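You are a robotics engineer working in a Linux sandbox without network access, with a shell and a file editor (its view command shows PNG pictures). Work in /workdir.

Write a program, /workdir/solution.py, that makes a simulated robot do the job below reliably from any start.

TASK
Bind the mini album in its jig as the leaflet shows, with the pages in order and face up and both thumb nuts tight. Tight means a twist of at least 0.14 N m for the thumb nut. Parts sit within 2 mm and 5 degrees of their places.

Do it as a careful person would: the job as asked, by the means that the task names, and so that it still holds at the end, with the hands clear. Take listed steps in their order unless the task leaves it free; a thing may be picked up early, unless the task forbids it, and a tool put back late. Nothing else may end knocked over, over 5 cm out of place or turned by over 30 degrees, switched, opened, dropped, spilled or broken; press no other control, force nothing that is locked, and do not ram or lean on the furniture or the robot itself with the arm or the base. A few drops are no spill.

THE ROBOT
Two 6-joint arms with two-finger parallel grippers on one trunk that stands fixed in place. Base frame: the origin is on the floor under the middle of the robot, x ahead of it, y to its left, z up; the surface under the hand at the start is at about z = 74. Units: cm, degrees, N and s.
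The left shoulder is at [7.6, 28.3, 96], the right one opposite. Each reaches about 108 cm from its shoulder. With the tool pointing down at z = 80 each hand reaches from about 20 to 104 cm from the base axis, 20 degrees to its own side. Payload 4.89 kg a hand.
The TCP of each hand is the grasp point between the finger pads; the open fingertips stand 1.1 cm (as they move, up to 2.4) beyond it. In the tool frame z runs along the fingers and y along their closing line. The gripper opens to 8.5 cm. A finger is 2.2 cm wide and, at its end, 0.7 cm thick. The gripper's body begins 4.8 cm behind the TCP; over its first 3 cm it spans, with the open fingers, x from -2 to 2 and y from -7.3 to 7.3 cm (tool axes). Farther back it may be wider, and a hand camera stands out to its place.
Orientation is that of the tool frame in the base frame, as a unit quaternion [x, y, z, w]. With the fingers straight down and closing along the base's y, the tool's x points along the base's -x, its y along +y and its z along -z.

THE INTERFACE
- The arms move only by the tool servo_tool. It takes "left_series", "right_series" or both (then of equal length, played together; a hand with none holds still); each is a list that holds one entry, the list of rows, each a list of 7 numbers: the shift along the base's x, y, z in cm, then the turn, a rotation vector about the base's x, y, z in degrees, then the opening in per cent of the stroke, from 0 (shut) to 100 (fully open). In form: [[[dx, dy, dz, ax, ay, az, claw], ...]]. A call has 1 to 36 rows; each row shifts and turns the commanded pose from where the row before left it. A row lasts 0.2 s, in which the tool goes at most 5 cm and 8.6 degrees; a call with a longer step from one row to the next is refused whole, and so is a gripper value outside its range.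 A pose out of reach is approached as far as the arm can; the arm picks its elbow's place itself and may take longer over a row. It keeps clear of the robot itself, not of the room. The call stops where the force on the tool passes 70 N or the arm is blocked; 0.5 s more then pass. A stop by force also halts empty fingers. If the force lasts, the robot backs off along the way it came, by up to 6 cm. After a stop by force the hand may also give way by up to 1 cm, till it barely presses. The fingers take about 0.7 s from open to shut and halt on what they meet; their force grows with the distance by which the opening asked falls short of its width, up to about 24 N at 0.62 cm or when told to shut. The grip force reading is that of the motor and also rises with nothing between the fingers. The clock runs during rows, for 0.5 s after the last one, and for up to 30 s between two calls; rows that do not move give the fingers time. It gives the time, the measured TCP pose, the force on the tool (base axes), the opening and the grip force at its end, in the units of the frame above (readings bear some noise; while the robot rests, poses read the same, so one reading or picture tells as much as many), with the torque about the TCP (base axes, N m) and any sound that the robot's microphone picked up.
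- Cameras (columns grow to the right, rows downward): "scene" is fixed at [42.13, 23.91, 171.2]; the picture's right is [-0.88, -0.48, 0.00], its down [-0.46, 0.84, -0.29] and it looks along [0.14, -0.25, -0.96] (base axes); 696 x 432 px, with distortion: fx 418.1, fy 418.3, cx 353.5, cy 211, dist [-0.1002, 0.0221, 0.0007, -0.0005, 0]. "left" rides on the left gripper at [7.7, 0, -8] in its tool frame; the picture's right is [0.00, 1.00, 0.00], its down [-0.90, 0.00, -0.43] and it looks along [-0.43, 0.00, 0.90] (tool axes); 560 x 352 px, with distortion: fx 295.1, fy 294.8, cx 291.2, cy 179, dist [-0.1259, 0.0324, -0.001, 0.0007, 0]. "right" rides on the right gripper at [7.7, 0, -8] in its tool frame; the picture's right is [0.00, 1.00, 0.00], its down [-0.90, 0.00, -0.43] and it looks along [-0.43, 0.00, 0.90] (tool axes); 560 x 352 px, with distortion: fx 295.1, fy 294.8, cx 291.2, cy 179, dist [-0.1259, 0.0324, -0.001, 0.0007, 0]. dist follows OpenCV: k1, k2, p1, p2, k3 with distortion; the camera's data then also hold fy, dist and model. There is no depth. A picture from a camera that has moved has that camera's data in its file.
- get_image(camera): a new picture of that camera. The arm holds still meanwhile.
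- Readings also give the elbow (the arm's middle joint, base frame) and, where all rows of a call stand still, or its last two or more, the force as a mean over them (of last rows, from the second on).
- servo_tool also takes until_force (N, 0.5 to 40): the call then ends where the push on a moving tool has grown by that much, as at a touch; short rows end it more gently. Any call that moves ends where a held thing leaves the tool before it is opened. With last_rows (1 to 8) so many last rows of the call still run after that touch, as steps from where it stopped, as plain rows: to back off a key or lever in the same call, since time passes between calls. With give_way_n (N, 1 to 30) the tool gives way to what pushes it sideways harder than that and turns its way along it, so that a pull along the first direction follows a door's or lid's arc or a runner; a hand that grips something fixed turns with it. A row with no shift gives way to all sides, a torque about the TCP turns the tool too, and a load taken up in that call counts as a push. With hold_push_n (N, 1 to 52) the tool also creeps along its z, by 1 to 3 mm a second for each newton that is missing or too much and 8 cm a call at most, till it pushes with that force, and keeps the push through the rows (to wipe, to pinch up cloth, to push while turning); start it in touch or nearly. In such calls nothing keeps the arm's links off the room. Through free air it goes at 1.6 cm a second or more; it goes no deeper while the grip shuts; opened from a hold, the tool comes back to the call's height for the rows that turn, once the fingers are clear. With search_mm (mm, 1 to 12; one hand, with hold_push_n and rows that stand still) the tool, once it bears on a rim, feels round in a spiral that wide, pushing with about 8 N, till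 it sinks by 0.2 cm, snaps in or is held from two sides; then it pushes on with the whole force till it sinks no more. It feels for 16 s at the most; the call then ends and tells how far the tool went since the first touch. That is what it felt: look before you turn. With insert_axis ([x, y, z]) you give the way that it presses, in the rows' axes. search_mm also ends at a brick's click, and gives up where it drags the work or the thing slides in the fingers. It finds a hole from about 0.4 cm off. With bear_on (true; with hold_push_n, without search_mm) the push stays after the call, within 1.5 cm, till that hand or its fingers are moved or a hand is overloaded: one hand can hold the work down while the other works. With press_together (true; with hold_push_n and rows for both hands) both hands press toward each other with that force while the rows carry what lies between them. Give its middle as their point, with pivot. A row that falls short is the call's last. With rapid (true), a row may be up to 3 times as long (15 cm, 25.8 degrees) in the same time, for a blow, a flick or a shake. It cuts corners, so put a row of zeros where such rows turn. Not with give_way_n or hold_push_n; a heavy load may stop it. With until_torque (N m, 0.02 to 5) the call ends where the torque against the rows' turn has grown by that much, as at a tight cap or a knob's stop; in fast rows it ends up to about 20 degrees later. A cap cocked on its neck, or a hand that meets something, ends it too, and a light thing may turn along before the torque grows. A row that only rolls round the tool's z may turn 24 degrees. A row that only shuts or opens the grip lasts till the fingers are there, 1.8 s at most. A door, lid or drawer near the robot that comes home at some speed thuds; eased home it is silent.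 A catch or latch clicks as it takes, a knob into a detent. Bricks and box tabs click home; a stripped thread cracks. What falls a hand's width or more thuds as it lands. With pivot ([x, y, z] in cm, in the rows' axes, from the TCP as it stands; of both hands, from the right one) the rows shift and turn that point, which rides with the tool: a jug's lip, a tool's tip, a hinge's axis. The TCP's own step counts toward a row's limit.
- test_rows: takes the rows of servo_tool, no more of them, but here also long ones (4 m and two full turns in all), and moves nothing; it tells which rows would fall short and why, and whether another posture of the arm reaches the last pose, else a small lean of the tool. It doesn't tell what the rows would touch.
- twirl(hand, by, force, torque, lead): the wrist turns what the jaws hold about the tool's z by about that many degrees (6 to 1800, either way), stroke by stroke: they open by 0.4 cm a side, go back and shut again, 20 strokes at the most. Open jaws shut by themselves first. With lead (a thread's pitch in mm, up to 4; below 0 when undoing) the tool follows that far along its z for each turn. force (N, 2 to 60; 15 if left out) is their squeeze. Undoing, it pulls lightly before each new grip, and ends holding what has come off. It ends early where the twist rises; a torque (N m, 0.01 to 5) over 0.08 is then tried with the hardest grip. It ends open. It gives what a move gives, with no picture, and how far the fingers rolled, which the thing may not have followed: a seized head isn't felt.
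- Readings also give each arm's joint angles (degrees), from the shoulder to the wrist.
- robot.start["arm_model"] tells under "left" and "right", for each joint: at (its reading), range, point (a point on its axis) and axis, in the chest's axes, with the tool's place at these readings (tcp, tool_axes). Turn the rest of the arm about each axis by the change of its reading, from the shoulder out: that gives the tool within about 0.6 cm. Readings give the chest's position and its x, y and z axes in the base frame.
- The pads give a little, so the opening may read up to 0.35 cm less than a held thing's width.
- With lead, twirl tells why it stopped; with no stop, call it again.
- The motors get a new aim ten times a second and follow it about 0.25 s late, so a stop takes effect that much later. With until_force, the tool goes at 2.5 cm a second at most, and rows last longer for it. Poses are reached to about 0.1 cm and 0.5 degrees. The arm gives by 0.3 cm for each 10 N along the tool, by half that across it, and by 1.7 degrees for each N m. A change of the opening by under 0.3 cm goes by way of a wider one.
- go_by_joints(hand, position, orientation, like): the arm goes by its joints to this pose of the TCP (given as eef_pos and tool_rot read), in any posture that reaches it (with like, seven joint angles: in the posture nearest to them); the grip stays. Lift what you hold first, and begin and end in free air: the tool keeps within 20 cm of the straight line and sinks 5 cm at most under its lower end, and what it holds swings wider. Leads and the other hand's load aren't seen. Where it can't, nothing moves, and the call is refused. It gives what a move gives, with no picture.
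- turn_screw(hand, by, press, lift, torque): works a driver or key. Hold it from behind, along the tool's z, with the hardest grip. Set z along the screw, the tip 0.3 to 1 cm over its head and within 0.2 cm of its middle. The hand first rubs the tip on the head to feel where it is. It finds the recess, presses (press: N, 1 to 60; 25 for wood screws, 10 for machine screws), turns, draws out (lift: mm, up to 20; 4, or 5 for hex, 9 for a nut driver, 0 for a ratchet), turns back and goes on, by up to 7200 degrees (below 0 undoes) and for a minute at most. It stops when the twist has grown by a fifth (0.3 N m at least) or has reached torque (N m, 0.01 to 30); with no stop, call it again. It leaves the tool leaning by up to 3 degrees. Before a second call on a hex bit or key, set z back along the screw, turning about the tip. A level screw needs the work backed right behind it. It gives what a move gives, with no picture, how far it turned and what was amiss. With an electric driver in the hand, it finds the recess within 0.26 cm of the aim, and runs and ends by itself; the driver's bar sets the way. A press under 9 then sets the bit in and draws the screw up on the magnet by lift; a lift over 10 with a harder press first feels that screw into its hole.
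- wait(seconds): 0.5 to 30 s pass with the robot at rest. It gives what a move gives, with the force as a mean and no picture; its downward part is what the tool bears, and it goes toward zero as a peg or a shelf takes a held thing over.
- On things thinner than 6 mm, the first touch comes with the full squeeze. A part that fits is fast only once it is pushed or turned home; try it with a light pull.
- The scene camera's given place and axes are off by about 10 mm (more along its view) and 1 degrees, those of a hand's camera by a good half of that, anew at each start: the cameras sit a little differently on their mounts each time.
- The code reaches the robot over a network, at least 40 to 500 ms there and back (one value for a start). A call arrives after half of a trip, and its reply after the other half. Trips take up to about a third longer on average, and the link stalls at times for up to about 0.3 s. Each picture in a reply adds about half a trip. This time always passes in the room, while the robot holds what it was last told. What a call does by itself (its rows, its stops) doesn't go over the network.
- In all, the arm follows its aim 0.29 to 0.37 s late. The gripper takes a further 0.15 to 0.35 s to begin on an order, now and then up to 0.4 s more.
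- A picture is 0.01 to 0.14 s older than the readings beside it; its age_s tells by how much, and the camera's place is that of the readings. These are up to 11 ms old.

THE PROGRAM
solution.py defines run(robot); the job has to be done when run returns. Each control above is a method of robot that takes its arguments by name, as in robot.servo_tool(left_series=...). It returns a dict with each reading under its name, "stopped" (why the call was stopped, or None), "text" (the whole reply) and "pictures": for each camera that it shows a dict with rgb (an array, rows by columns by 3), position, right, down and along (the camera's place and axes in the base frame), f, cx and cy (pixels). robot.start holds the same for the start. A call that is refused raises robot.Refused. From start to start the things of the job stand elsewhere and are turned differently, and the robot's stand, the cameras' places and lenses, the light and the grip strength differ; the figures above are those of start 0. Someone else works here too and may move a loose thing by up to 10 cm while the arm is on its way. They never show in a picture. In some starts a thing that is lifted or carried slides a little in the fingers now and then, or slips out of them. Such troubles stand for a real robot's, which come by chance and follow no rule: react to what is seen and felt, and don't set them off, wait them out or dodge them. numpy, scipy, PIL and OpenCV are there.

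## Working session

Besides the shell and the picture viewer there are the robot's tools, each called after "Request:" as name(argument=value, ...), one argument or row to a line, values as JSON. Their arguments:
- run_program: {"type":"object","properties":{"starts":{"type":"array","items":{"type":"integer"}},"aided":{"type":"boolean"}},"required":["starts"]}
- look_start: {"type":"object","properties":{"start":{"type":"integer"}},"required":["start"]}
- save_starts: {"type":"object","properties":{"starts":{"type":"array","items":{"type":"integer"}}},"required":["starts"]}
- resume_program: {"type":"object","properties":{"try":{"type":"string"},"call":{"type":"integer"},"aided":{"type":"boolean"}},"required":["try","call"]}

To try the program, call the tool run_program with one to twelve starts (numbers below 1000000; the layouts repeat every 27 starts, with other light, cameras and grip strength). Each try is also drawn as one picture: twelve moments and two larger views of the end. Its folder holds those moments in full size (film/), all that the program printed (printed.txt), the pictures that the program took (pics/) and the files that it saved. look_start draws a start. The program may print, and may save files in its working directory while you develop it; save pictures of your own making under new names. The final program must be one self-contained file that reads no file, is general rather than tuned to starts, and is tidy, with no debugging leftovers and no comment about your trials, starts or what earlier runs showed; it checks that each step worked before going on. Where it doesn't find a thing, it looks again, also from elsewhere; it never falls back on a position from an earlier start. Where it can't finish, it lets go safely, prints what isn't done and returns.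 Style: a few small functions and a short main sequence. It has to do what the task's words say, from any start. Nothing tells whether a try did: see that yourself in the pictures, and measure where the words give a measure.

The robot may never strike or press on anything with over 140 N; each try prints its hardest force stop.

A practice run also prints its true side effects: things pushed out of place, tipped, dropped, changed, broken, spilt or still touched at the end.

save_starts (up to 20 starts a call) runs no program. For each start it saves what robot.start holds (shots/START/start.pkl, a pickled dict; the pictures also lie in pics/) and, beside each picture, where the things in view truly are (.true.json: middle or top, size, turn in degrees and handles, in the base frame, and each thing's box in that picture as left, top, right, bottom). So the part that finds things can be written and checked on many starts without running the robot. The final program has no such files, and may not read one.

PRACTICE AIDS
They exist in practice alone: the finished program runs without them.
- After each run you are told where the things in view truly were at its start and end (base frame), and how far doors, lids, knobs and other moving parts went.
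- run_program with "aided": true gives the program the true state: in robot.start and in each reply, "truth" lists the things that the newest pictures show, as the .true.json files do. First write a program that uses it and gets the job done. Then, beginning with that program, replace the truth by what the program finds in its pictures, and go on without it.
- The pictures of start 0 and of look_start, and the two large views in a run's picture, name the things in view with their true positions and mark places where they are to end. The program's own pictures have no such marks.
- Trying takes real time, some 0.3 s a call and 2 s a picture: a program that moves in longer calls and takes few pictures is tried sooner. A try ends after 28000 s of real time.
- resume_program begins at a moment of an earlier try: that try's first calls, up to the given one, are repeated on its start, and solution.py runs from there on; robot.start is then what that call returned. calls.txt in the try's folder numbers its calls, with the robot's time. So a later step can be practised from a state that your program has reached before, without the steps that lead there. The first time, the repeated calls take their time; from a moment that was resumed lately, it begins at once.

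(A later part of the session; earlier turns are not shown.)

```bash
cd /workdir; cat src/d_job.py
```

```text
# ---------------------------------------------------------------- finding things

TRAVEL_Z = 83.0     # TCP height at which empty fingers pass over the posts
SPARE_REACH = 1.2
ATTEMPTS = 14


def note(*words):
    pass


class Bench:
    """What is known of the work: the jig, the stack in it and where loose parts were last seen."""

    def __init__(self, robot):
        self.robot = robot
        self.hands = [Hand(robot, "right"), Hand(robot, "left")]
        self.jig = None
        self.board = {}     # the back board's pose as each hand's camera measures it
        self.stack = []
        self.nuts_on = []
        self.seen = {kind: [] for kind in (*LEAFLET_ORDER, NUT)}
        self.overviews = []
        self.busy = None

    def use(self, hand):
        """Clears the other hand out of the way."""
        if self.busy is not hand:
            park(self.hands[self.hands[0] is hand])
        self.busy = hand

    def top(self, hand):
        """The top face of the stack."""
        return raised(self.board[hand], sum(part.thickness for part in self.stack))

    def seat(self, hand, kind):
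        """Where the next part is to lie."""
        return self.top(hand) @ pose((0, BOARD.hole_y - kind.hole_y, kind.thickness))

    def table(self, hand):
        return self.board[hand][2, 3] - BOARD.thickness - REST_HEIGHT

    def ground(self, hand, points):
        """The height of the table, the jig or the stack under each point."""
        boxes, top = list(JIG_BOXES), -BOARD.thickness
        for part in (BOARD, *self.stack):
            top, middle = top + part.thickness, BOARD.hole_y - part.hole_y
            boxes.append((0, part.length / 2, middle - part.width / 2, middle + part.width / 2, top))
            if part.picture:
                boxes.append((0, *part.picture, top + part.picture_height))
        x, y, _ = np.moveaxis(apply(inverse(self.board[hand]), points), -1, 0)
        return np.max([np.where((inner <= abs(x)) & (abs(x) < outer) & (near < y) & (y < far),
                                self.board[hand][2, 3] + top, self.table(hand))
                       for inner, outer, near, far, top in boxes], 0)

    def post_top(self, hand):
        return self.board[hand][2, 3] + POST_HEIGHT

    def on_tip(self, hand, post):
        """The pose of a nut that just touches the tip of a post (0 or 1)."""
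        return self.board[hand] @ pose(holes(BOARD)[post] + (0, 0, POST_HEIGHT + NUT.thickness))

    def on_cover(self, hand, post):
        return self.top(hand) @ pose(holes(BOARD)[post] + (0, 0, NUT.thickness))

    def is_loose(self, kind, part):
        """Whether a sighting lies on the mat's part of the table and is not something already bound."""
        ahead, aside = part[:2, 3] - self.jig[:2, 3]
        bound = kind is NUT and any(apart(part, done) < 3.0 for done in self.nuts_on)
        return -22 < ahead < 22.5 and abs(aside) < 42 and not bound


def travel(hand, goal, opening=None):
    """Moves the empty hand to a pose, rising over the work on the way."""
    way, hand.aim = [goal], hand.tool
    if apart(hand.aim, goal) > 1.0 or abs(yaw_of(goal @ inverse(hand.aim))) > 10:
        ends = [raised(end, TRAVEL_Z - end[2, 3]) for end in (hand.aim, goal) if end[2, 3] < TRAVEL_Z - 0.5]
        way = [hand.leaned(end, end[:3, 3], 0.3) for end in ends] + way
    if not hand.move(*way, opening=opening, step=4.5, still=1):
        raise Trouble(f"the {hand.side} arm was stopped on its way: {hand.stopped}")


def park(hand):
    travel(hand, level((52, 36 * hand.sign, 97), 0) @ FINGERS_DOWN)


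def view(hand, target, yaw, height, tilt=0.0):
    """A tool pose from which the hand's camera sees a point."""
    tool = level(np.add(target, (0, 0, height)), yaw) @ FINGERS_DOWN
    return hand.leaned(turned(tool, tilt * tool[:3, 1], target), target)


def scene_shot(bench):
    shot = Shot(bench.robot.get_image(camera="scene")["pictures"]["scene"])
    shot.balance_on_mat(*(((75, 0), 25) if bench.jig is None else (bench.jig[:2, 3], 15)))
    return shot


def match_board(shot, centre, reach, heights):
    """The back board's pose, or None. An unmeasured camera may show it too large or too small, as if at another height."""
    planes = [level((*centre[:2], BOARD_Z + height), 0) for height in heights]
    found = [fit for plane in planes for fit in match(shot, BOARD, plane, reach, least=0.55)]
    return max(found, key=lambda fit: fit[0])[1] if found else None


def find_jig(bench):
    """Looks with the scene camera, then with the arms drawn aside, then with each hand from above."""
    def shots():
        yield scene_shot(bench)
        for hand in bench.hands:
            park(hand)
        yield scene_shot(bench)
        for hand in bench.hands:
            bench.use(hand)
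            travel(hand, view(hand, (72, 10 * hand.sign, TABLE_Z), 0, 28), STROKE)
            shot = hand.look()
            shot.balance_on_mat((75, 0), 25)
            yield shot

    for shot in shots():
        for heights in ((0,), (-3, 3)):
            board = match_board(shot, (75, 0), 35, heights)
            if board is not None:
                return raised(board, BOARD_Z - board[2, 3])
    raise Trouble("the jig with the back board was not found")


def measure_jig(bench, hand):
    """Views the back board from several sides; that gives its pose and the true place of the hand's camera."""
    bench.use(hand)
    own = -90 * hand.sign
    for extra in (0, 2):
        shots, boards = [], []
        for aside, yaw, height, tilt in ((12, 0, 15, 8), (-5, 0, 10, 0), (0, -0.7 * own, 8, 0), (0, 0, 8, 24),
                                         (5, 0, 7, 0), (0, own / 2, 8, -12), (0, own, 10, 22), (0, own, 7, 0)):
            centre = bench.jig[:3, 3]
            travel(hand, view(hand, centre + (0, aside * hand.sign, 0), yaw, height + extra, tilt), STROKE)
            shot = hand.look()
            if not shots:
                shot.balance_on_mat(centre, 15)
                hand.gain = shot.gain
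            board = match_board(shot, centre, 7, (-2.6, -1.3, 0, 1.3, 2.6))
            if board is not None:
                shots.append(shot)
                boards.append(board)
        if len(shots) < 7:
            continue
        first = holes_first(shots[-1], BOARD, refine(shots[-1], BOARD, boards[-1], (2, 2, 1, 2, 2, 5))[0])
        boards = [board if board[:3, 0] @ first[:3, 0] > 0 else board @ level((0, 0, 0), 180) for board in boards]
        hand.mount, board, error = calibrate(shots, boards)
        note("mount", hand.side, V(inverse(CAMERA_MOUNT) @ hand.mount), P(board), round(error, 2))
        if error < 0.6:
            bench.jig = bench.board[hand] = board
            return
    raise Trouble(f"the {hand.side} camera could not measure the jig")


def sightings(bench, shot, kind, least=0.45):
    plane = level((*bench.jig[:2, 3], TABLE_Z + 1.4), 0)
    return [part for _, part in match(shot, kind, plane, 42, least=least) if bench.is_loose(kind, part)]


def overview(bench, hand, ahead, aside, height):
    bench.use(hand)
    travel(hand, view(hand, bench.jig[:3, 3] + (ahead, aside * hand.sign, 0), 0, height), STROKE)
    return hand.look()


def search_shots(bench):
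    """New pictures of the mat, from one place after another."""
    first = bench.busy or bench.hands[0]
    for place in ((-10, 14, 24), (5, 14, 20), (8, 2, 14), (8, 26, 14), (-12, 26, 14), (-14, 2, 14)):
        for hand in sorted(bench.hands, key=lambda hand: hand is not first):
            yield overview(bench, hand, *place)


def guesses(bench, kind):
    """Places to look for a part: where it was last seen, then what new pictures show."""
    while bench.seen[kind]:
        yield bench.seen[kind].pop(0)
    for shot in search_shots(bench):
        yield from sightings(bench, shot, kind)
    for shot in search_shots(bench):
        yield from sightings(bench, shot, EDGEWISE, 0.6) if kind is SPACER else sightings(bench, shot, kind, 0.3)


def survey(bench):
    """Measures the jig with both hands and notes where the loose parts lie."""
    bench.jig = find_jig(bench)
    for hand in bench.hands[::-1]:
        measure_jig(bench, hand)
        for place in ((5, 17, 20), (-11, 14, 24)):
            bench.overviews.append(overview(bench, hand, *place))
            for kind, known in bench.seen.items():
                if len(known) < (LEAFLET_ORDER + (NUT, NUT)).count(kind) or kind in (SPACER, NUT):
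                    known += [part for part in sightings(bench, bench.overviews[-1], kind)
                              if part[1, 3] * hand.sign > -8 and all(apart(part, other) > 3 for other in known)]
    bench.seen[SPACER].sort(key=lambda part: -part[0, 3])
    for kind, known in bench.seen.items():
        note(kind.name, *map(P, known))


def reach_over(hand, part):
    """By how much the arm could still stretch with its fingers pointing down just above a part."""
    return hand.spare_reach(level(part[:3, 3] + (0, 0, 3.5), 0) @ FINGERS_DOWN)


def grip_yaw(bench, hand, part):
    """The tool's yaw that shuts the fingers across a part, with the camera on the hand's own side at the jig."""
    return yaw_of(part) + (180 if np.sin(np.radians(yaw_of(bench.jig))) * hand.sign > 0 else 0)


def upright_spacer(bench, part):
    """A spacer is the same from both ends: take it the way round that lies nearer to the jig's."""
    return part if part[:3, 0] @ bench.jig[:3, 0] > 0 else part @ level((0, 0, 0), 180)


def best_match(bench, shot, kind, target, heights=(0,)):
    """The sighting of a loose part that fits best and lies nearest to where it is expected."""
    expected, pull = level(target, 0), 0.1 if kind in (SPACER, NUT) else 0.02
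    found = [(score - pull * apart(part, expected) - 0.04 * abs(height), part) for height in heights
             for score, part in match(shot, kind, raised(expected, height), 11, least=0.35) if bench.is_loose(kind, part)]
    return max(found, key=lambda fit: fit[0])[1] if found else None


def locate_flat(bench, hand, kind, guess):
    """Measures a loose page, spacer or cover from close by. Gives None if it is not there."""
    table = bench.table(hand)
    for _ in range(3):
        guess = upright_spacer(bench, guess) if kind is SPACER else guess
        target = (*guess[:2, 3], table + REST_HEIGHT + kind.thickness)
        travel(hand, view(hand, target, grip_yaw(bench, hand, guess), 7), min(STROKE, kind.width + 3.0))
        shot = hand.look()
        part = best_match(bench, shot, kind, target, (0,) if kind is SPACER else (-1.2, 0, 1.0, 2.0, 3.0))
        if part is None:
            return None
        part, agree = measure(shot, kind, part, (0.8, 0.8, 1.4, 20, 10, 6))
        part = holes_first(shot, kind, part) if kind is PINK else upright_spacer(bench, part) if kind is SPACER else part
        if apart(part, guess) < 3.0 and part[:3, 0] @ guess[:3, 0] > 0.9:
            break
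        guess = part
    for top in (table + kind.thickness, target[2]):
        if abs(part[2, 3] - top) < 0.3 and tilt_of(part) < 3:
            part, agree = refine(shot, kind, level((*part[:2, 3], top), yaw_of(part)), (1, 1, 0.01, 0.01, 0.01, 5), (4, 2.5))
    fit = fitness(shot, kind, [part])[0]
    note("look", kind.name, P(part), round(agree, 2), round(float(fit), 2))
    above_table = apply(part, outline(kind)[0])[:, 2].min() > table - 0.2
    return part if agree > (0.7 if kind is SPACER else 0.5) and fit > 0.55 and above_table else None


def locate_fallen_spacer(bench, hand, guess):
    """Measures a spacer that may lie at any height and roll, from above and both sides. Gives None if it is not there."""
    guess = upright_spacer(bench, level((*guess[:2, 3], bench.table(hand) + REST_HEIGHT), yaw_of(guess)))
    shots = []
    for aside in (0, -8, 8):
        travel(hand, view(hand, apply(guess, (0, aside, 0)), grip_yaw(bench, hand, guess), 8), STROKE)
        shots.append(hand.look())
    part = fallen_spacer(shots, guess)
    if part is None or part[2, 3] < bench.table(hand) - 0.3:
        return None
    sunk = np.percentile(bench.ground(hand, apply(part, outline(SPACER)[0])), 70) + SPACER.thickness - part[2, 3]
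    note("look spacer", P(raised(part, sunk) if tilt_of(part) < 1 and sunk > -0.4 else part), 1, 1)
    return upright_spacer(bench, raised(part, sunk) if tilt_of(part) < 1 and -0.4 < sunk < 0.5 else part)


def locate_lying_nut(hand, shots, middle):
    """Measures a nut that lies on its side, with one more look straight at one end."""
    face = lying_nut(shots, middle)
    if silhouette_fit(shots, face) > 0.6:
        middle = apply(face, (0, 0, -NUT.thickness / 2))
        travel(hand, view(hand, middle, heading(-face[:2, 2]), 5, -15), STROKE)
        shots = shots + [hand.look()]
        face = lying_nut(shots, middle)
    note("lying", P(face), round(heading(face[:2, 2])), round(silhouette_fit(shots, face), 2))
    return closed_end(shots[-1], face) if silhouette_fit(shots, face) > 0.6 else None


def locate_nut(bench, hand, guess):
    """Measures a loose nut from two sides, which also gives its height. Gives None if it is not there."""
    shots, tops = [], []
    for aside in (7, 0):
        target = (*guess[:2, 3], bench.table(hand) + NUT.thickness)
        travel(hand, view(hand, np.add(target, (0, aside * hand.sign, 0)), 0, 8), STROKE)
        shots.append(hand.look())
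        guess = best_match(bench, shots[-1], NUT, target)
        if guess is None:
            return None
        tops.append(refine(shots[-1], NUT, guess, (1, 1, 1, 0.01, 0.01, 0.01), (8, 4, 2.5))[0][:3, 3])
    nut, agree = refine(shots[-1], NUT, pose(triangulate(shots, tops)), (1, 1, 0.02, 0.01, 0.01, 0.01), (4, 2.5))
    fit = silhouette_fit(shots, nut)
    note("look", NUT.name, P(nut), round(agree, 2), round(float(fit), 2))
    height = nut[2, 3] - target[2]
    if any(apart(nut, bench.on_tip(hand, post)) < 1.0 for post in (0, 1)):
        return None
    if agree < (0.5 if fit > 0.85 else 0.7) or height < -0.4:
        return locate_lying_nut(hand, shots, nut[:3, 3])
    if height < 0.3:  # it stands on the table; its outline lies a little under its top
        rim = refine(shots[-1], NUT, raised(nut, -height - 0.1), (1, 1, 0.002, 0.01, 0.01, 0.01), (8, 4, 2.5))[0]
        nut = raised(rim, 0.1)
    return closed_end(shots[-1], nut)


def find(bench, kind, preferred=()):
    """A loose part, as measured by the nearer hand or by a preferred one that reaches it."""
    for guess in guesses(bench, kind):
        able = [hand for hand in preferred if reach_over(hand, guess) > SPARE_REACH]
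        hand = max(able or bench.hands, key=lambda hand: reach_over(hand, guess))
        bench.use(hand)
        part = locate_nut(bench, hand, guess) if kind is NUT else locate_flat(bench, hand, kind, guess)
        if kind is SPACER and (part is None or tilt_of(part) > 0.5 or apart(part, bench.jig) < 14):
            part = locate_fallen_spacer(bench, hand, guess if part is None else part)
        if part is not None:
            return hand, part
    raise Trouble(f"no loose {kind.name} was found")
< truncated lines 317-582 >
...el(place[:3, 3], yaw_of(place) + 90) @ FINGERS_DOWN @ pose((0, 0, -fingertip(0)))
    tool = hand.leaned(raised(tool, 4.0), place[:3, 3] + (0, 0, 4.0))
    travel(hand, tool, 0.0)
    home = hand.work_down(raised(tool, place[2, 3] + 0.1 - lowest_fingertip(tool, 0)))
    hand.move(tool, step=1.5)
    return home


def reseat(bench, hand, cover, seat):
    """Grips the cover as it lies on the posts, eases it up and over to its seat and beds it in anew."""
    for tool, _ in grips(bench, hand, COVER, cover):
        if abs((inverse(tool) @ cover)[0, 3]) < 1.2:  # midway between the posts
            travel(hand, raised(tool, 3.0), COVER.width + 1.8)
            hand.home_in(raised(tool, 3.0), 0.1)
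            if hand.move(tool, step=0.5, until_force=3):
                hand.grip(COVER.width - 0.8)
                home = seat @ inverse(cover) @ hand.tool
                above = raised(home, (cover - seat)[2, 3] + 0.35)
                if hand.move(above, step=0.25, until_force=6):
                    hand.home_in(above)
                hand.work_down(home)
                bed_in(hand)
            return let_go(hand)


def posts_show(bench, hand, shot):
    """Whether the picture has the tips of the posts where they belong."""
    tips = holes(BOARD)[:, None] + [(x, 0, POST_HEIGHT - z) for x, z in product((-0.15, 0, 0.15), (0.1, 0.3, 0.5))]
    return shot.sample(shot.mask("brass"), shot.project(apply(bench.board[hand], tips))).mean() > 0.2


def look_at_stack(bench, hand, kind):
    """The pose of the part if it is on both posts, or else None."""
    seat = bench.seat(hand, kind)
    travel(hand, view(hand, seat[:3, 3], 0, 7, -15), STROKE)
    shot = hand.look()
    heights = np.arange(-1.5, 3.0, 0.1)
    fits = fitness(shot, kind, [raised(seat, height) for height in heights])
    height = heights[fits > fits.max() - 0.02].mean()
    note("scan", round(height, 2), round(float(fits.max()), 2))
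    if fits.max() > 0.75 and seat[2, 3] + height < bench.post_top(hand) - 0.7 and not posts_show(bench, hand, shot):
        raise Trouble("the back board has left its place in the jig")
    part, agree = refine(shot, kind, seat, (0.05, 0.05, 0.5, 5, 5, 1), (8, 4, 2.5))
    if fits.max() > 0.75 and -0.45 < height < 0.25:
        note("x fine", kind.name, apply(part, holes(kind))[:, 2] - seat[2, 3], round(agree, 2))
        return part if kind in (PINK, COVER) and agree > 0.65 else seat
    if agree < 0.65:
        part, agree = measure(shot, kind, raised(seat, 0.8), (0.3, 0.3, 1.0, 15, 6, 2))
    fit = fitness(shot, kind, [part])[0]
    note("stack", V(inverse(seat) @ part), round(agree, 2), round(float(fit), 2))
    return part if agree > 0.45 and fit > 0.55 and on_posts(bench, hand, kind, part) else None


def settle(bench, hand, kind):
    """Tells whether the part now lies flat on the stack, after working it down where it hangs on the posts."""
    spine = bench.seat(hand, kind) @ pose((0, kind.hole_y, 0))
    pressed = False
    for attempt in range(7):
        part = look_at_stack(bench, hand, kind)
        if part is None:
            break
        first, second = apply(part, holes(kind))[:, 2] - spine[2, 3]
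        if kind is COVER and 0.12 + 0.03 * attempt < max(first, second) < 0.4:
            note("x reseat")
            reseat(bench, hand, part, bench.seat(hand, kind))
        elif pressed or max(first, second) < 0.3:
            return True
        elif abs(second - first) > 0.7:  # jammed askew, so the higher end goes first
            press_down(hand, spine @ pose((np.sign(second - first) * (HOLE_X + 1.4), 0, max(0.0, min(first, second)))))
        else:
            pressed = press_down(hand, spine)
    return False


def bring(bench, hand, kind, part, repeats):
    """Threads a part onto the posts and tells so, or else only moves it to where it is better to grip."""
    shape = kind
    if kind is SPACER and abs(part[2, 1]) > 0.8:
        shape, part = EDGEWISE, part @ pose(rotvec=(-90 * np.sign(part[2, 1]), 0, 0)) @ pose((0, 0, SPACER.width / 2))
    tool = plan_grip(bench, hand, shape, part) if repeats % 3 < 2 else None
    if tool is None:
        bench.seen[kind].insert(0, sweep(bench, hand, shape, part, ways_out(bench, hand, shape, part)[repeats % 2]))
        return False
    held = pick(hand, shape, part, tool)
    if hand.width < EDGEWISE.width:
        lay_down(bench, hand, kind, [hand], level((0, 0, 0), grip_yaw(bench, hand, bench.jig)) @ FINGERS_DOWN)
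        return False
    thread(bench, hand, kind, held)
    return True


def add_to_stack(bench, kind):
    """Gets a part onto the posts, from wherever it lies or falls."""
    tried = []
    for _ in range(ATTEMPTS):
        hand, part = find(bench, kind)
        repeats = sum(apart(part, earlier) < 0.7 for earlier in tried)
        tried.append(part)
        try:
            if (repeats or not on_posts(bench, hand, kind, part)) and not bring(bench, hand, kind, part, repeats):
                continue
        except Trouble as trouble:
            note("TROUBLE", trouble)
            if recover(bench, hand, kind, [hand]):
                continue
        if settle(bench, hand, kind):
            bench.stack.append(kind)
            return
        look_round(bench, hand, kind)
    raise Trouble(f"the {kind.name} did not get onto the posts")


# ---------------------------------------------------------------- thumb nuts

NUT_GRIP = 1.0      # depth of the fingertips below the nut's top
NUT_TORQUE = 0.19   # N m; what is asked of the wrist
NUT_TIGHT = 0.15    # N m; what will do where the pads slip first
HALF_STROKE = 143   # degrees
NUT_OPEN, NUT_LIGHT = NUT.width + 0.9, NUT.width - 0.35
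ALBUM_PLAY = (0.3, 0.3, 0.3, 5, 3, 2)


def nut_tool(nut, yaw=0.0):
    return level(nut[:3, 3] + (0, 0, fingertip(NUT.width) - NUT_GRIP), yaw) @ FINGERS_DOWN


def nut_grip(hand, nut):
    """The tool's pose for a loose nut, with both fingers over bare mat; if it is far off, leaning away from the shoulder."""
    shot, ahead = hand.look(), heading(hand.outward(nut))

    def drawback(turn):
        middle = level(nut[:3, 3] - (0, 0, NUT.thickness / 2), ahead + turn)
        return sum(clutter([shot], middle @ pose((0, aside, 0)), 1.25, 0.5) for aside in (-2.25, 2.25)) + abs(turn) / 1000

    tips = nut[:3, 3] - (0, 0, NUT_GRIP)
    note("x turns", np.round([drawback(turn) for turn in range(-90, 91, 15)], 2))
    tool = hand.leaned(nut_tool(nut, ahead + min(range(-90, 91, 15), key=drawback)), tips, SPARE_REACH)
    return raised(tool, 0.6 * (tips[2] - lowest_fingertip(tool, NUT.width)))


def push_clear(bench, hand, nut, choice):
    """Slides a nut that the fingers do not get at toward bare mat."""
    top = level(apply(nut, (0, 0, -NUT.thickness / 2)) + (0, 0, NUT.thickness / 2), yaw_of(bench.jig))
    bench.seen[NUT].insert(0, sweep(bench, hand, NUT, top, ways_out(bench, hand, NUT, top)[choice]))


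def turn_over(bench, hand, nut, takers):
    """Gives a fallen nut a quarter turn: from its head onto its side, or from its side onto its foot."""
    middle, lying = apply(nut, (0, 0, -NUT.thickness / 2)), tilt_of(nut) > 45
    tool = level(middle, heading(-nut[:2, 2] if lying else hand.outward(nut))) @ FINGERS_DOWN
    tool = hand.leaned(tool @ pose(rotvec=(0, -25, 0)) @ pose((0, 0, 0.4 - fingertip(NUT.width))), middle, SPARE_REACH)
    ground = middle[2] - (NUT.width if lying else NUT.thickness) / 2
    pick(hand, NUT, nut, raised(tool, max(0.0, ground + 0.2 - lowest_fingertip(tool, NUT.width))))
    lay_down(bench, hand, NUT, takers, level(middle, 90 * hand.sign) @ FINGERS_DOWN @ pose(rotvec=(0, 55, 0)))


def touch_down(hand, place):
    """Lines the hand up over a place, lowers it until it bears and gives its height above that place."""
    above = raised(place, (hand.aim - place)[2, 3])
    hand.move(above)
    hand.home_in(above)
    hand.move(raised(place, -0.9), step=0.25, until_force=3)
    state("touch %.2f" % (hand.tool - place)[2, 3], hand)
    if hand.is_empty():
        raise Trouble("the thumb nut has left the fingers")
    return (hand.tool - place)[2, 3]


def album_follows(bench, hand):
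    """Lifts the held nut by less than the height of the corner blocks and tells whether the album comes along."""
    low = hand.tool
    held = inverse(low) @ refine(hand.look(), COVER, bench.top(hand), ALBUM_PLAY)[0]
    for height in (0.25, 0.35, 0.45):
        if (hand.tool - low)[2, 3] < 0.22:
            hand.move(raised(low, height), still=1)
    seen = refine(hand.look(), COVER, hand.tool @ held, (0.1, 0.1, 0.5, 0.5, 0.5, 0.5), (8, 4, 2.5))[0]
    note("follows", V(inverse(hand.tool @ held) @ seen), (hand.tool - low)[:3, 3])
    return (seen - hand.tool @ held)[2, 3] > -0.15


def set_on_post(bench, hand, post, held):
    """Feels for the place where the held nut catches on a post, and starts its thread under a light push.

    The pads keep the nut midway between them, but it may have slid along them, and down as well."""
    tool = level(bench.on_tip(hand, post)[:3, 3], 0) @ FINGERS_DOWN @ pose(-held[:3, 3] * (1, 0, 1))
    carry(hand, NUT, raised(tool, 1.1))
    hand.move(raised(tool, 0.45), step=0.25, until_force=3)
    for x, y in sorted(product(range(-3, 4), (0, 1, -1)), key=lambda way: np.hypot(way[0], 1.5 * way[1]))[:15]:
        place = shifted(tool, (0.15 * x, 0.15 * y, 0))
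        height = touch_down(hand, place)
        if height < -0.27:
            break
        if album_follows(bench, hand):
            hand.work_down(raised(hand.aim, (place - hand.aim)[2, 3] + height))
            break
    else:
        raise Trouble("the thumb nut does not find the post")
    hand.roll(-60, NUT_LIGHT, hold_push_n=2, until_torque=0.1)
    state("sunk %.2f" % (hand.tool[2, 3] - tool[2, 3]), hand)
    let_go(hand)


def run_down(hand):
    """Spins the nut down its thread in long strokes with a light grip, until it begins to bear."""
    for stroke in range(9):
        free = hand.roll(hand.middle_yaw - HALF_STROKE, NUT_LIGHT, until_torque=0.1)
        state("stroke %d yaw %.0f T %s t %.0f" % (stroke, hand.lean_and_yaw(hand.tool)[3], hand.reply[hand.side + "_wrist_torque"], hand.reply["t"]), hand)
        if not free:
            return
        hand.roll(hand.middle_yaw + HALF_STROKE, NUT_OPEN)


def tighten(hand):
    """Twists the nut by small steps with the hardest grip, lets go and tells whether it took the torque."""
    hand.roll(0, NUT_OPEN)
    hand.grip(0)
    most = 0.0
    for yaw in range(-12, -121, -12):
        free = hand.roll(yaw, 0, step=4.1, until_torque=max(0.03, NUT_TORQUE - hand.twist))
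        most = max(most, hand.twist if free else NUT_TORQUE)
        state("twist %d %.2f %d g %s" % (yaw, hand.twist, free, hand.reply[hand.side + "_grasp_force"]), hand)
        if most > NUT_TORQUE - 0.02:
            break
    let_go(hand)
    return most >= NUT_TIGHT


def look_at_album(bench, hand, post):
    """A picture of a post, taken once the album lies flat in its jig and rides on none of the corner blocks."""
    cover = bench.top(hand)
    for attempt in range(6):
        travel(hand, view(hand, bench.on_cover(hand, post)[:3, 3], 0, 4), NUT.width + 3)
        shot = hand.look()
        seen, agree = refine(shot, COVER, cover, ALBUM_PLAY)
        misses = np.linalg.norm(apply(seen - cover, outline(COVER)[0]) * (0.6, 0.6, 1), axis=1)
        note("album", V(inverse(cover) @ seen), round(agree, 2), misses.max().round(2))
        if agree > 0.35 and misses.max() < 0.2 + 0.03 * attempt:
            return shot
        travel(hand, view(hand, cover[:3, 3], 0, 7, -15), STROKE)
        seen, agree = measure(hand.look(), COVER, raised(cover, 0.3), (0.6, 0.6, 0.4, 6, 3, 5))
        note("x askew", P(seen), round(agree, 2))
        reseat(bench, hand, seen, cover)
    raise Trouble("the album does not lie flat in its jig")


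def nut_gap(bench, hand, post):
    """How far the nut on a post stands above the cover, or None if no nut is seen there."""
    seat, shot = bench.on_cover(hand, post), look_at_album(bench, hand, post)
    nut, agree = refine(shot, NUT, seat, (0.05, 0.05, 0.6, 0.01, 0.01, 0.01))
    fits = fitness(shot, NUT, [raised(seat, height) for height in (0, 0.5, 1.0)])
    note("nut", V(inverse(seat) @ nut), round(agree, 2), fitness(shot, NUT, [nut]), fits)
    return None if fits.max() < 0.45 else nut[2, 3] - seat[2, 3] if agree > 0.45 else 0.5 * fits.argmax()


def reach_round(bench, hand, post):
    """Brings the open fingers down round the nut on a post."""
    bench.use(hand)
    tool = nut_tool(bench.on_cover(hand, post))
    travel(hand, raised(tool, 2.0), NUT_OPEN)
    hand.home_in(raised(tool, 2.0), 0.1)
    if not hand.move(tool, step=0.5, until_force=4):
        raise Trouble("the fingers do not pass round the thumb nut")
    hand.home_in(tool, 0.08)


def start_nut(bench, post):
    """Brings a loose nut onto a post. Gives the hand that did it."""
    spare = {hand: hand.spare_reach(nut_tool(bench.on_tip(hand, post))) for hand in bench.hands}
    turners = [hand for hand in bench.hands if spare[hand] >= min(SPARE_REACH, max(spare.values()))]
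    tried = []
    for _ in range(ATTEMPTS):
        look_at_album(bench, bench.busy, post)
        hand, nut = find(bench, NUT, turners)
        repeats = sum(apart(nut, earlier) < 0.7 for earlier in tried)
        tried.append(nut)
        try:
            if repeats % 3 == 2:
                push_clear(bench, hand, nut, repeats // 3 % 4)
                continue
            if nut[2, 2] < 0.7:
                turn_over(bench, hand, nut, turners)
                continue
            held = pick(hand, NUT, nut, nut_grip(hand, nut))
            if hand not in turners or tilt_of(hand.aim) > 0.5:
                lay_down(bench, hand, NUT, turners, hand.aim)
                continue
            set_on_post(bench, hand, post, held)
        except Trouble as trouble:
            note("TROUBLE", trouble)
            if recover(bench, hand, NUT, turners):
                continue
        if hand in turners and nut_gap(bench, hand, post) is not None:
            return hand
        look_round(bench, hand, NUT)
    raise Trouble("no thumb nut got onto the post")


def fasten(bench, post):
    """Screws a nut onto a post until it is tight and seen to bear on the cover. Gives the hand that did it."""
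    gap = None
    for _ in range(3):
        if gap is None:
            hand = start_nut(bench, post)
        reach_round(bench, hand, post)
        run_down(hand)
        tight = tighten(hand)
        gap = nut_gap(bench, hand, post)
        if tight and gap is not None and gap < 0.2:
            bench.nuts_on.append(bench.on_cover(hand, post))
            return hand
    raise Trouble("a thumb nut does not get tight")


def retighten(bench, hand, post):
    """The second nut may take load off the first, so that one is tried again."""
    reach_round(bench, hand, post)
    if not tighten(hand):
        raise Trouble("the first thumb nut does not get tight")
```

```bash
cd /workdir; sed -n 315,585p src/d_job.py; cat src/e_main.py
```

```text
            return hand, part
    raise Trouble(f"no loose {kind.name} was found")


def clutter(shots, frame, half_length, half_width):
    """The share of a rectangle on the table that the pictures do not show to be bare mat."""
    x, y = np.meshgrid(np.arange(-half_length, half_length + 0.1, 0.5), np.arange(-half_width, half_width + 0.1, 0.5))
    points = apply(frame, np.stack([x, y, 0 * x], -1))
    shown, taken = False, False
    for shot in shots:
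        pixels = shot.project(points)
        shown |= shot.sees(pixels)
        taken |= shot.sees(pixels) & (shot.sample(shot.hsv[..., 0], pixels) < 170)
    return np.mean(taken | ~shown)


def free_spot(bench, hand, kind, takers, attitude):
    """The nearest bare place that the hand reaches in this attitude and at which a taker can point straight down.

    Gives the place and the tool's pose just above it."""
    tips = pose(apply(attitude, (0, 0, fingertip(hand.width))))
    low = raised(attitude, TABLE_Z + 2.0 - lowest_fingertip(attitude, hand.width))
    room = np.array([kind.length, kind.width]) / 2 + ((11, 3) if tilt_of(attitude) > 45 else 2)
    spots = [level((*(bench.jig[:2, 3] + (ahead, aside)), TABLE_Z), yaw_of(bench.jig))
             for ahead in range(-20, 17, 2) for aside in range(-30, 31, 2)]
    for spot in sorted(spots, key=lambda spot: apart(spot, tips)):
        tool = shifted(low, (*(spot - tips)[:2, 3], 0))
        if (min(hand.spare_reach(tool), max(reach_over(taker, spot) for taker in takers)) > SPARE_REACH + 1.5
                and clutter(bench.overviews, spot, *room) < 0.01):
            return spot, tool
    raise Trouble("there is no free place on the mat")


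# ---------------------------------------------------------------- handling parts

DEPTH = 0.4     # of the fingertips below a flat part
SWEEP = 6.5     # how far a part is slid at a time


def grips(bench, hand, kind, part):
    """The tool's poses for a flat part from which its seat can be reached as well, the squarest and most central first.

    With each comes how far the shallower fingertip reaches past the part's top edge."""
    seat = raised(bench.seat(hand, kind), 4.5)
    straight = level((0, 0, 0), grip_yaw(bench, hand, part) - yaw_of(part)) @ FINGERS_DOWN
    bank = np.degrees(np.arcsin(part[2, 1]))
    choices = sorted(product(range(-24, 25, 2), range(-20, 21, 2), range(-4, 5)),
                     key=lambda grip: np.hypot(grip[0] * max(1.0, kind.width / 2.5), grip[1]) + 3 * abs(grip[2]))
    for roll, pitch, along in choices:
        skew = kind.width / 2 * abs(np.sin(np.radians(roll)))
        depth = kind.thickness + max(DEPTH, skew + 0.1)
        tool = (level(apply(part, (along, 0, 0)), yaw_of(part)) @ pose(rotvec=(bank + roll, pitch, 0)) @ straight
                @ pose((0, 0, depth - fingertip(kind.width))))
        if skew < 0.75 and all(hand.spare_reach(end) > SPARE_REACH for end in (raised(tool, 2), seat @ inverse(part) @ tool)):
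            yield tool, depth - skew + 0.8 * abs((inverse(tool) @ part)[2, 0])


def plan_grip(bench, hand, kind, part):
    """The best grip at which the fingers get at a flat part's edges where it lies, or None."""
    for play, enough in ((0.9, 0.19), (0.6, 0.19), (0.6, 0.08)):
        for tool, bite in grips(bench, hand, kind, part):
            under = bench.ground(hand, fingertips(tool, kind.width, play))
            blocked = max(0.0, np.max(under - fingertips(tool, kind.width)[:, 2]) / -tool[2, 2])
            if bite - blocked > enough:
                note("lean", *np.round(rotvec_of(inverse(level((0, 0, 0), grip_yaw(bench, hand, part)) @ FINGERS_DOWN) @ tool)[:2]), round((inverse(tool) @ part)[0, 3]), round(bite - blocked, 2))
                return tool @ pose((0, 0, -max(0.0, blocked - 0.1)))
    return None


def pick(hand, kind, part, tool):
    """Comes down on a part along the fingers, grips it and lifts it clear; gives its pose in the tool's frame."""
    above = tool @ pose((0, 0, -kind.thickness - DEPTH - 1.0))
    travel(hand, above @ pose((0, 0, -2.5)), kind.width + 1.3)
    if hand.move(above, step=0.5, until_force=3):
        hand.home_in(above, 0.15)
    state("above %s" % (hand.tool[:3, 3] - above[:3, 3]), hand)
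    if not hand.move(tool, step=0.5, until_force=3):
        state("touch", hand)
        narrow = kind.width + 0.6
        hand.move(raised(hand.aim, fingertip(narrow) - fingertip(hand.opening)), opening=narrow, still=1)
        hand.move(tool, step=0.3, until_force=3)
        state("touch again", hand)
    if hand.tool[2, 3] > tool[2, 3] + kind.thickness + DEPTH:
        raise Trouble(f"the fingers do not get down to the {kind.name}")
    hand.grip(max(0.0, kind.width - 0.8))
    if kind is SPACER and hand.is_empty():  # it may have tipped onto its edge
        hand.grip(0)
    state("grip", hand)
    if hand.width > kind.width + 0.25:
        let_go(hand)
        raise Trouble(f"the fingers have caught more than the {kind.name}")
    held = inverse(hand.tool) @ part
    hand.move(raised(hand.aim, 1.5 if kind is NUT else 1.5 + 0.12 * tilt_of(part)), step=1.0)
    if hand.is_empty():
        raise Trouble(f"the grip on the {kind.name} failed")
    return held


def pusher(bench, hand, kind, part, axis):
    """The tool's pose for sliding a part along an axis of its own, and whether the shut fingertips get behind its edge."""
    half, flat = abs(axis) @ (kind.length / 2, kind.width / 2, 0), level((0, 0, 0), yaw_of(part))
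    way, across = apply(flat, axis), apply(flat, np.cross((0, 0, 1), axis))
    gap = 1.2 + 0.5 * abs(axis[0])
    choices = [(gap, aside, play) for play in (0.8, 0.4) for aside in (0, 0.4, -0.4, 0.8, -0.8)]
    for behind, aside, play in choices + [(-min(half, 1.2), 0, 0)]:
        place = apply(part, -half * axis) - behind * way + aside * across
        tool = level(place, grip_yaw(bench, hand, part)) @ FINGERS_DOWN @ pose((0, 0, -fingertip(0)))
        if bench.ground(hand, fingertips(tool, 0, play)).max() < place[2] - 0.1:
            break
    for offset in ((0, 0, 4.0), SWEEP * way + (0, 0, 4.0)):
        tool = shifted(hand.leaned(shifted(tool, offset), place + offset), np.negative(offset))
    return tool, behind > 0


def ways_out(bench, hand, kind, part):
    """The part's own axes, those first along which it can be pushed freely toward bare mat within reach."""
    x, y = np.mgrid[-1:1:25j, -1:1:13j]
    body = apply(part, np.stack([x * kind.length / 2, y * kind.width / 2, 0 * x - kind.thickness], -1))
    flat = level((*part[:2, 3], TABLE_Z), yaw_of(part))

    def drawback(axis):
        way = flat[:3, :3] @ axis
        hits = np.array([bench.ground(hand, body + step * way) > body[..., 2] + 0.2 for step in np.linspace(0, SWEEP, 11)])
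        goal, by_edge = shifted(flat, SWEEP * way), pusher(bench, hand, kind, part, axis)[1]
        return (2 * np.mean(np.maximum.accumulate(np.any(hits & ~hits[0], (1, 2))))
                + clutter(bench.overviews, goal, kind.length / 2 + 1, kind.width / 2 + 1.5)
                + 0.2 * max(0.0, SPARE_REACH - reach_over(hand, goal)) + 0.15 * abs(axis[0])
                + (0 if by_edge else 1.2 / max(kind.width, 1.5)))

    axes = np.array([(1, 0, 0), (-1, 0, 0), (0, 1, 0), (0, -1, 0)])
    note("x ways", np.round([drawback(axis) for axis in axes], 2))
    return sorted(axes, key=drawback)


def sweep(bench, hand, kind, part, axis):
    """Slides a part that cannot be gripped along one of its axes. Gives the place at which to look for it."""
    way = apply(level((0, 0, 0), yaw_of(part)), axis)
    tool, by_edge = pusher(bench, hand, kind, part, axis)
    travel(hand, raised(tool, 4.0), 0.0)
    hand.home_in(raised(tool, 4.0), 0.1)
    hand.move(raised(tool, TABLE_Z - 0.5 - lowest_fingertip(tool, 0)), step=0.5, until_force=2.5)
    state("x down %d" % (2 * by_edge - 1), hand)
    push = 2.5 if by_edge else 6
    hand.move(still=5, hold_push_n=push)
    end = shifted(hand.aim, SWEEP * way)
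    if not hand.move(end, step=0.2, hold_push_n=push, until_force=6 + 1.5 * push):  # caught at a step
        state("x caught", hand)
        hand.move(raised(hand.aim, 0.35))
        hand.move(raised(end, hand.aim[2, 3] - end[2, 3]), step=0.5, until_force=5)
    state("x swept", hand)
    hand.move(raised(hand.aim, 3.5), step=1.5)
    return shifted(part, SWEEP / 2 * way)


def carry(hand, kind, goal):
    """Takes the held part to a pose above the posts, staying low until it comes near them."""
    start = hand.aim
    share = max(0.0, 1 - (kind.length / 2 + HOLE_X + 2.5) / max(apart(start, goal), 0.1))
    climb = shifted(start, np.r_[share * (goal - start)[:2, 3], max(0.0, goal[2, 3] - start[2, 3])])
    hand.move(hand.leaned(climb, climb[:3, 3]), goal, step=3.0, still=1)
    state("carried", hand)
    if hand.stopped:
        raise Trouble(f"the {kind.name} did not reach the posts: {hand.stopped}")


def in_hand(hand, kind, held):
    """Measures where the held part sits in the tool's frame; the pads keep it midway between them."""
    if hand.is_empty():
        raise Trouble(f"the {kind.name} has left the fingers")
    squared = turned(held, (0, 0, -((yaw_of(held) + 90) % 180 - 90)), held[:3, 3])
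    shot = hand.look()
    slack = (0.7, 0.2, 0.5, 1.5 * kind.width, 10, 1.5)
    part, agree = measure(shot, kind, shot.tool @ shifted(squared, (0, -held[1, 3], 0)), slack)
    note("held", V(inverse(shot.tool @ held) @ part), round(agree, 2), (inverse(shot.tool) @ part)[:3, 3], hand.width)
    if agree < 0.45:
        raise Trouble(f"the {kind.name} sits badly between the fingers")
    return inverse(shot.tool) @ part


def let_go(hand):
    hand.grip(min(STROKE, hand.width + 1.0))
    hand.move(raised(hand.aim, 3.5), step=1.5)


def lay_down(bench, hand, kind, takers, attitude):
    """Sets what the hand holds down on the mat, within reach of one of the takers, and notes where it is."""
    spot, tool = free_spot(bench, hand, kind, takers, attitude)
    travel(hand, tool)
    hand.move(raised(tool, -3.0), step=0.5, until_force=2.5)
    state("laid", hand)
    if hand.width < EDGEWISE.width:  # a spacer on its edge, which one finger now tips over
        hand.grip(2.0)
        low = raised(hand.aim, bench.table(hand) + 0.8 - lowest_fingertip(hand.aim, 2.0))
        hand.move(low, low @ pose((0, 2.0, 0)), step=0.5, until_force=4)
    let_go(hand)
    bench.seen[kind].insert(0, spot)


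def recover(bench, hand, kind, takers):
    """Frees the hand after a mishap. Tells whether it still had the part and has laid it down."""
    try:
        if not hand.is_empty():
            lay_down(bench, hand, kind, takers, hand.aim)
            return True
    except Trouble as trouble:
        note("TROUBLE", trouble)
        if not hand.is_empty():
            raise
    let_go(hand)
    return False


def look_round(bench, hand, kind):
    """Notes anew where parts of a kind lie, the nearest to the hand first."""
    place = hand.aim
    found = sightings(bench, overview(bench, hand, -3, 10, 20), kind)
    others = [part for part in bench.seen[kind] if all(apart(part, other) > 3 for other in found)]
    bench.seen[kind] = sorted(found, key=lambda part: apart(part, place)) + others


# ---------------------------------------------------------------- pages, spacers and cover

def bed_in(hand):
    """Pushes the held cover onto the stack and works it round there, so that it hangs on neither post."""
    hand.move(raised(hand.aim, -0.8), step=0.25, until_force=4)
    state("x bed", hand)
    hand.circle(raised(hand.aim, -0.15), 0.15)
    state("x bedded", hand)


def thread(bench, hand, kind, held):
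    """Carries the held part over the posts and lowers it along them, as far as the fingers clear the stack."""
    seat = bench.seat(hand, kind)
    entry = raised(seat, bench.post_top(hand) + kind.thickness - seat[2, 3])
    hover = entry @ inverse(held)
    carry(hand, kind, raised(hover, 0.7 + max(0.0, bench.post_top(hand) - lowest_fingertip(hover, kind.width))))
    width = hand.width
    held = in_hand(hand, kind, held)
    start = hand.leaned(raised(entry, 0.3) @ inverse(held), apply(entry, (0, kind.hole_y, 0.3)), 0.6)
    seated = raised(start, seat[2, 3] - entry[2, 3] - 0.3)
    obstacle = seat[2, 3] - kind.thickness + (bench.stack[-1].picture_height if bench.stack else 0)
    if kind is COVER:  # it overhangs the pages
        obstacle = bench.board[hand][2, 3]
    gap = max(0.1, obstacle + 0.15 - lowest_fingertip(seated, kind.width + 0.5))
    note("gap", round(gap, 2), round(tilt_of(start), 1), round(hand.spare_reach(start), 1))
    if tilt_of(start) > 28 or tilt_of(start @ held) > 6 or gap > entry[2, 3] - seat[2, 3] - 0.35:
        raise Trouble(f"the {kind.name} cannot be threaded in this grip")
    hand.move(start, step=1.0, still=1)
    hand.home_in(start)
    if hand.width < width - 0.06:
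        raise Trouble(f"the {kind.name} has twisted in the fingers")
    home = hand.work_down(raised(seated, gap))
    if not home and hand.tool[2, 3] > start[2, 3] - 0.75:
        raise Trouble(f"the holes of the {kind.name} miss the posts")
    if home and kind is COVER:
        bed_in(hand)
    let_go(hand)


def on_posts(bench, hand, kind, part):
    """Whether both holes of a part are at the posts."""
    posts = apply(bench.board[hand], holes(BOARD))
    return np.linalg.norm((apply(part, holes(kind)) - posts)[:, :2], axis=1).max() < 0.5


def press_down(hand, place):
    """Pushes down on a place with the shut fingertips. Tells whether they got down to its height."""
    tool = level(place[:3, 3], yaw_of(place) + 90) @ FINGERS_DOWN @ pose((0, 0, -fingertip(0)))
    tool = hand.leaned(raised(tool, 4.0), place[:3, 3] + (0, 0, 4.0))
    travel(hand, tool, 0.0)
    home = hand.work_down(raised(tool, place[2, 3] + 0.1 - lowest_fingertip(tool, 0)))


# ---------------------------------------------------------------- the job

def clear_away(bench):
    """Lowers anything still held until it bears on something, lets go and draws both hands back."""
    for hand in bench.hands:
        try:
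            if not hand.is_empty():
                hand.move(raised(hand.aim, TABLE_Z - lowest_fingertip(hand.aim, hand.width)), step=0.5, until_force=3)
                let_go(hand)
            park(hand)
        except (Trouble, bench.robot.Refused) as trouble:
            print(f"The {hand.side} hand could not be drawn back: {trouble}")


def run(robot):
    bench = Bench(robot)
    try:
        survey(bench)
        for kind in LEAFLET_ORDER:
            add_to_stack(bench, kind)
        hands = [fasten(bench, post) for post in (0, 1)]
        retighten(bench, hands[0], 0)
        print("The album is bound and both thumb nuts are tight.")
    except (Trouble, robot.Refused) as trouble:
        missing = [kind.name for kind in (*LEAFLET_ORDER, NUT, NUT)][len(bench.stack) + len(bench.nuts_on):]
        print(f"Stopped because {trouble}. Not done: {', '.join(missing) or 'the last tightening'}.")
    clear_away(bench)
```

```bash
cd /workdir; sed -n 104,165p runs/062_start97/notes.txt | cut -c1-170; cat strip.py
```

```text
scan -0.05 0.86
x fine cover [0.05 0.02] 0.88
MARK 209 fasten 0 t=470 cpu=50
album [-0.05 -0.02  0.  ] [-0.36 -0.2  -0.13] 0.87 0.05
look thumb nut [95.66 6.01 75.32 | -0.0 t0.0] 1.0 0.87
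hole 0.012
x turns [0.15 0.19 0.12 0.04 0.03 0.02 0.   0.02 0.03 0.04 0.06 0.08 0.15]
above [-0.1  -0.03  0.04] [94.55  6.38 79.66] F [-0.4  0.   0.2] w 3.5 
grip [95.16  6.16 76.93] F [ 0.27 -0.23  0.04] w 2.14 
TROUBLE the left arm was stopped on its way: stopped in row 9 (left hand): the held thing left the tool; the commanded pose is now the measured one
album [-0.05 -0.02  0.01] [-0.18 -0.1  -0.01] 0.92 0.05
nut [-0. -0.  0.] [ 0.  0. -0.] 0.0 [0.24] [0.24 0.22 0.1 ]
album [-0.08  0.   -0.  ] [-0.03 -0.25  0.05] 0.91 0.05
look thumb nut [96.53 8.71 75.21 | 0.0 t0.0] 1.0 1.0
hole 0.331
above [-0.06  0.09 -0.04] [94.5   9.5  79.34] F [ 0.1  1.2 -0.3] w 3.52 
grip [95.73  9.1  76.79] F [ 0.25 -0.02  0.32] w 2.06 
laid [72.09 10.89 76.29] F [ 0.4  0.  -0.2] w 2.06 stopped in row 7 (left hand): the force on the tool changed by as much as was asked; the c
album [-0.04  0.01  0.04] [ 0.06 -0.17 -0.07] 0.9 0.06
look thumb nut [71.60 9.14 75.35 | 0.0 t0.0] 0.33 0.46
lying [71.48 8.52 75.17 | 83.0 t90.0] -97 0.95
hole 0.083
above [-0.   -0.05  0.05] [71.8  11.17 79.54] F [ 0.6  0.1 -0.4] w 3.52 
grip [71.6   9.99 77.01] F [0.09 0.21 0.19] w 2.16 
laid [72.23 10.98 76.28] F [ 0.9 -0.1  0.4] w 2.16 stopped in row 7 (left hand): the force on the tool changed by as much as was asked; the c
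album [-0.05  0.01  0.04] [-0.07 -0.15 -0.05] 0.92 0.07
look thumb nut [72.28 9.43 75.31 | 0.0 t0.0] 1.0 1.0
hole 0.31
above [ 0.09  0.06 -0.04] [70.56 10.38 79.34] F [-0.5  0.3  0.2] w 3.52 
grip [71.59  9.94 76.86] F [ 0.12 -0.08  0.06] w 2.05 
laid [72.11 10.88 76.27] F [-0.2 -0.1  0.7] w 2.05 stopped in row 7 (left hand): the force on the tool changed by as much as was asked; the c
album [-0.05  0.01  0.04] [-0.11 -0.22 -0.11] 0.92 0.07
look thumb nut [72.22 9.05 74.97 | 0.0 t0.0] 0.38 0.53
lying [71.93 8.45 75.02 | 89.3 t90.0] -91 0.87
hole 0.078
x ways [0.15 0.15 0.   0.65]
x down 1 [69.66  9.09 76.39] F [-1.1 -0.3 -0.6] w 0.02 stopped in row 13 (left hand): the force on the tool changed by as much as was asked; the 
x swept [76.22  9.11 76.4 ] F [-3.   0.8  4. ] w 0.02 
album [-0.07 -0.01  0.03] [-0.12 -0.12 -0.06] 0.96 0.07
look thumb nut [78.78 9.32 74.77 | -0.0 t0.0] 0.33 0.25
lying [78.40 10.00 75.13 | 98.3 t90.0] 98 0.97
hole 0.194
above [-0.01  0.03 -0.  ] [78.78  7.34 79.45] F [-0.3  0.   0. ] w 3.47 
grip [78.62  8.52 77.02] F [ 0.08 -0.01  3.05] w 2.16 
laid [72.13 10.92 76.3 ] F [-0.2 -0.2  1. ] w 2.16 stopped in row 7 (left hand): the force on the tool changed by as much as was asked; the c
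album [-0.05 -0.02  0.02] [-0.05 -0.15 -0.06] 0.94 0.05
look thumb nut [72.14 9.18 75.24 | -0.0 t0.0] 0.96 0.93
hole 0.01
x ways [0.15 0.15 0.08 0.64]
x down 1 [69.75  9.19 76.39] F [-0.3 -0.6  0.8] w 0.01 stopped in row 12 (left hand): the force on the tool changed by as much as was asked; the 
x swept [76.35  9.16 76.4 ] F [-2.7  0.4  3.2] w 0.01 
album [-0.07  0.02  0.05] [-0.1  -0.17  0.02] 0.92 0.09
look thumb nut [78.69 9.32 75.34 | 0.0 t0.0] 1.0 0.79
hole 0.01
x turns [0.59 0.69 0.73 0.55 0.42 0.24 0.11 0.02 0.03 0.1  0.28 0.41 0.59]
above [ 0.02  0.   -0.05] [78.71  9.32 79.54] F [-0.2  0.3  0. ] w 3.51 
grip [78.73  9.28 76.72] F [0.13 0.06 0.26] w 2.18 
carried [88.07  6.71 82.04] F [ 0.1 -0.3 -0.5] w 2.18 
touch -0.40 [88.07  6.79 80.72] F [-0.9 -0.2  0.6] w 2.18 stopped in row 6 (left hand): the force on the tool changed by as much as was asked; the c
sunk -0.41 [88.05  6.75 80.71] F [ 0.2 -0.1  1. ] w 2.21 
album [-0.06  0.04  0.03] [0.02 0.05 0.13] 0.76 0.06
nut [-0.05 -0.02  0.42] [0. 0. 0.] 0.96 [1.] [0.94 1.   0.77]
"""Builds the clean solution.py from src/ without the development notes."""
import ast, glob, re
text = ''.join(open(f).read() for f in sorted(glob.glob('/workdir/src/*.py')))
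def once(old, new):
    global text
    assert text.count(old) == 1, (old, text.count(old))
    text = text.replace(old, new)
once('''def note(*words):
    pass


''', '')
once('''    for kind, known in bench.seen.items():
        note(kind.name, *map(P, known))
''', '')
once('''        self.reply = {k: v for k, v in reply.items() if k != "pictures"}
''', '')
once('for stroke in range(9):', 'for _ in range(9):')
once('''        free = hand.roll(hand.middle_yaw - HALF_STROKE, NUT_LIGHT, until_torque=0.1)
''', '')
once('''        if not free:
            return
''', '''        if not hand.roll(hand.middle_yaw - HALF_STROKE, NUT_LIGHT, until_torque=0.1):
            return
''')
text = re.sub(r'except Trouble as trouble:\n +note\("TROUBLE", trouble\)\n', 'except Trouble:\n', text)
text = re.sub(r'(?m)^ +(note|state)\(.*\n', '', text)
ast.parse(text)
assert not re.search(r'\b(note|state|P|V)\(', text)
open('/workdir/solution.py', 'w').write(text)
print(len(text.split('\n')), 'lines; longest', max(map(len, text.split('\n'))))
```

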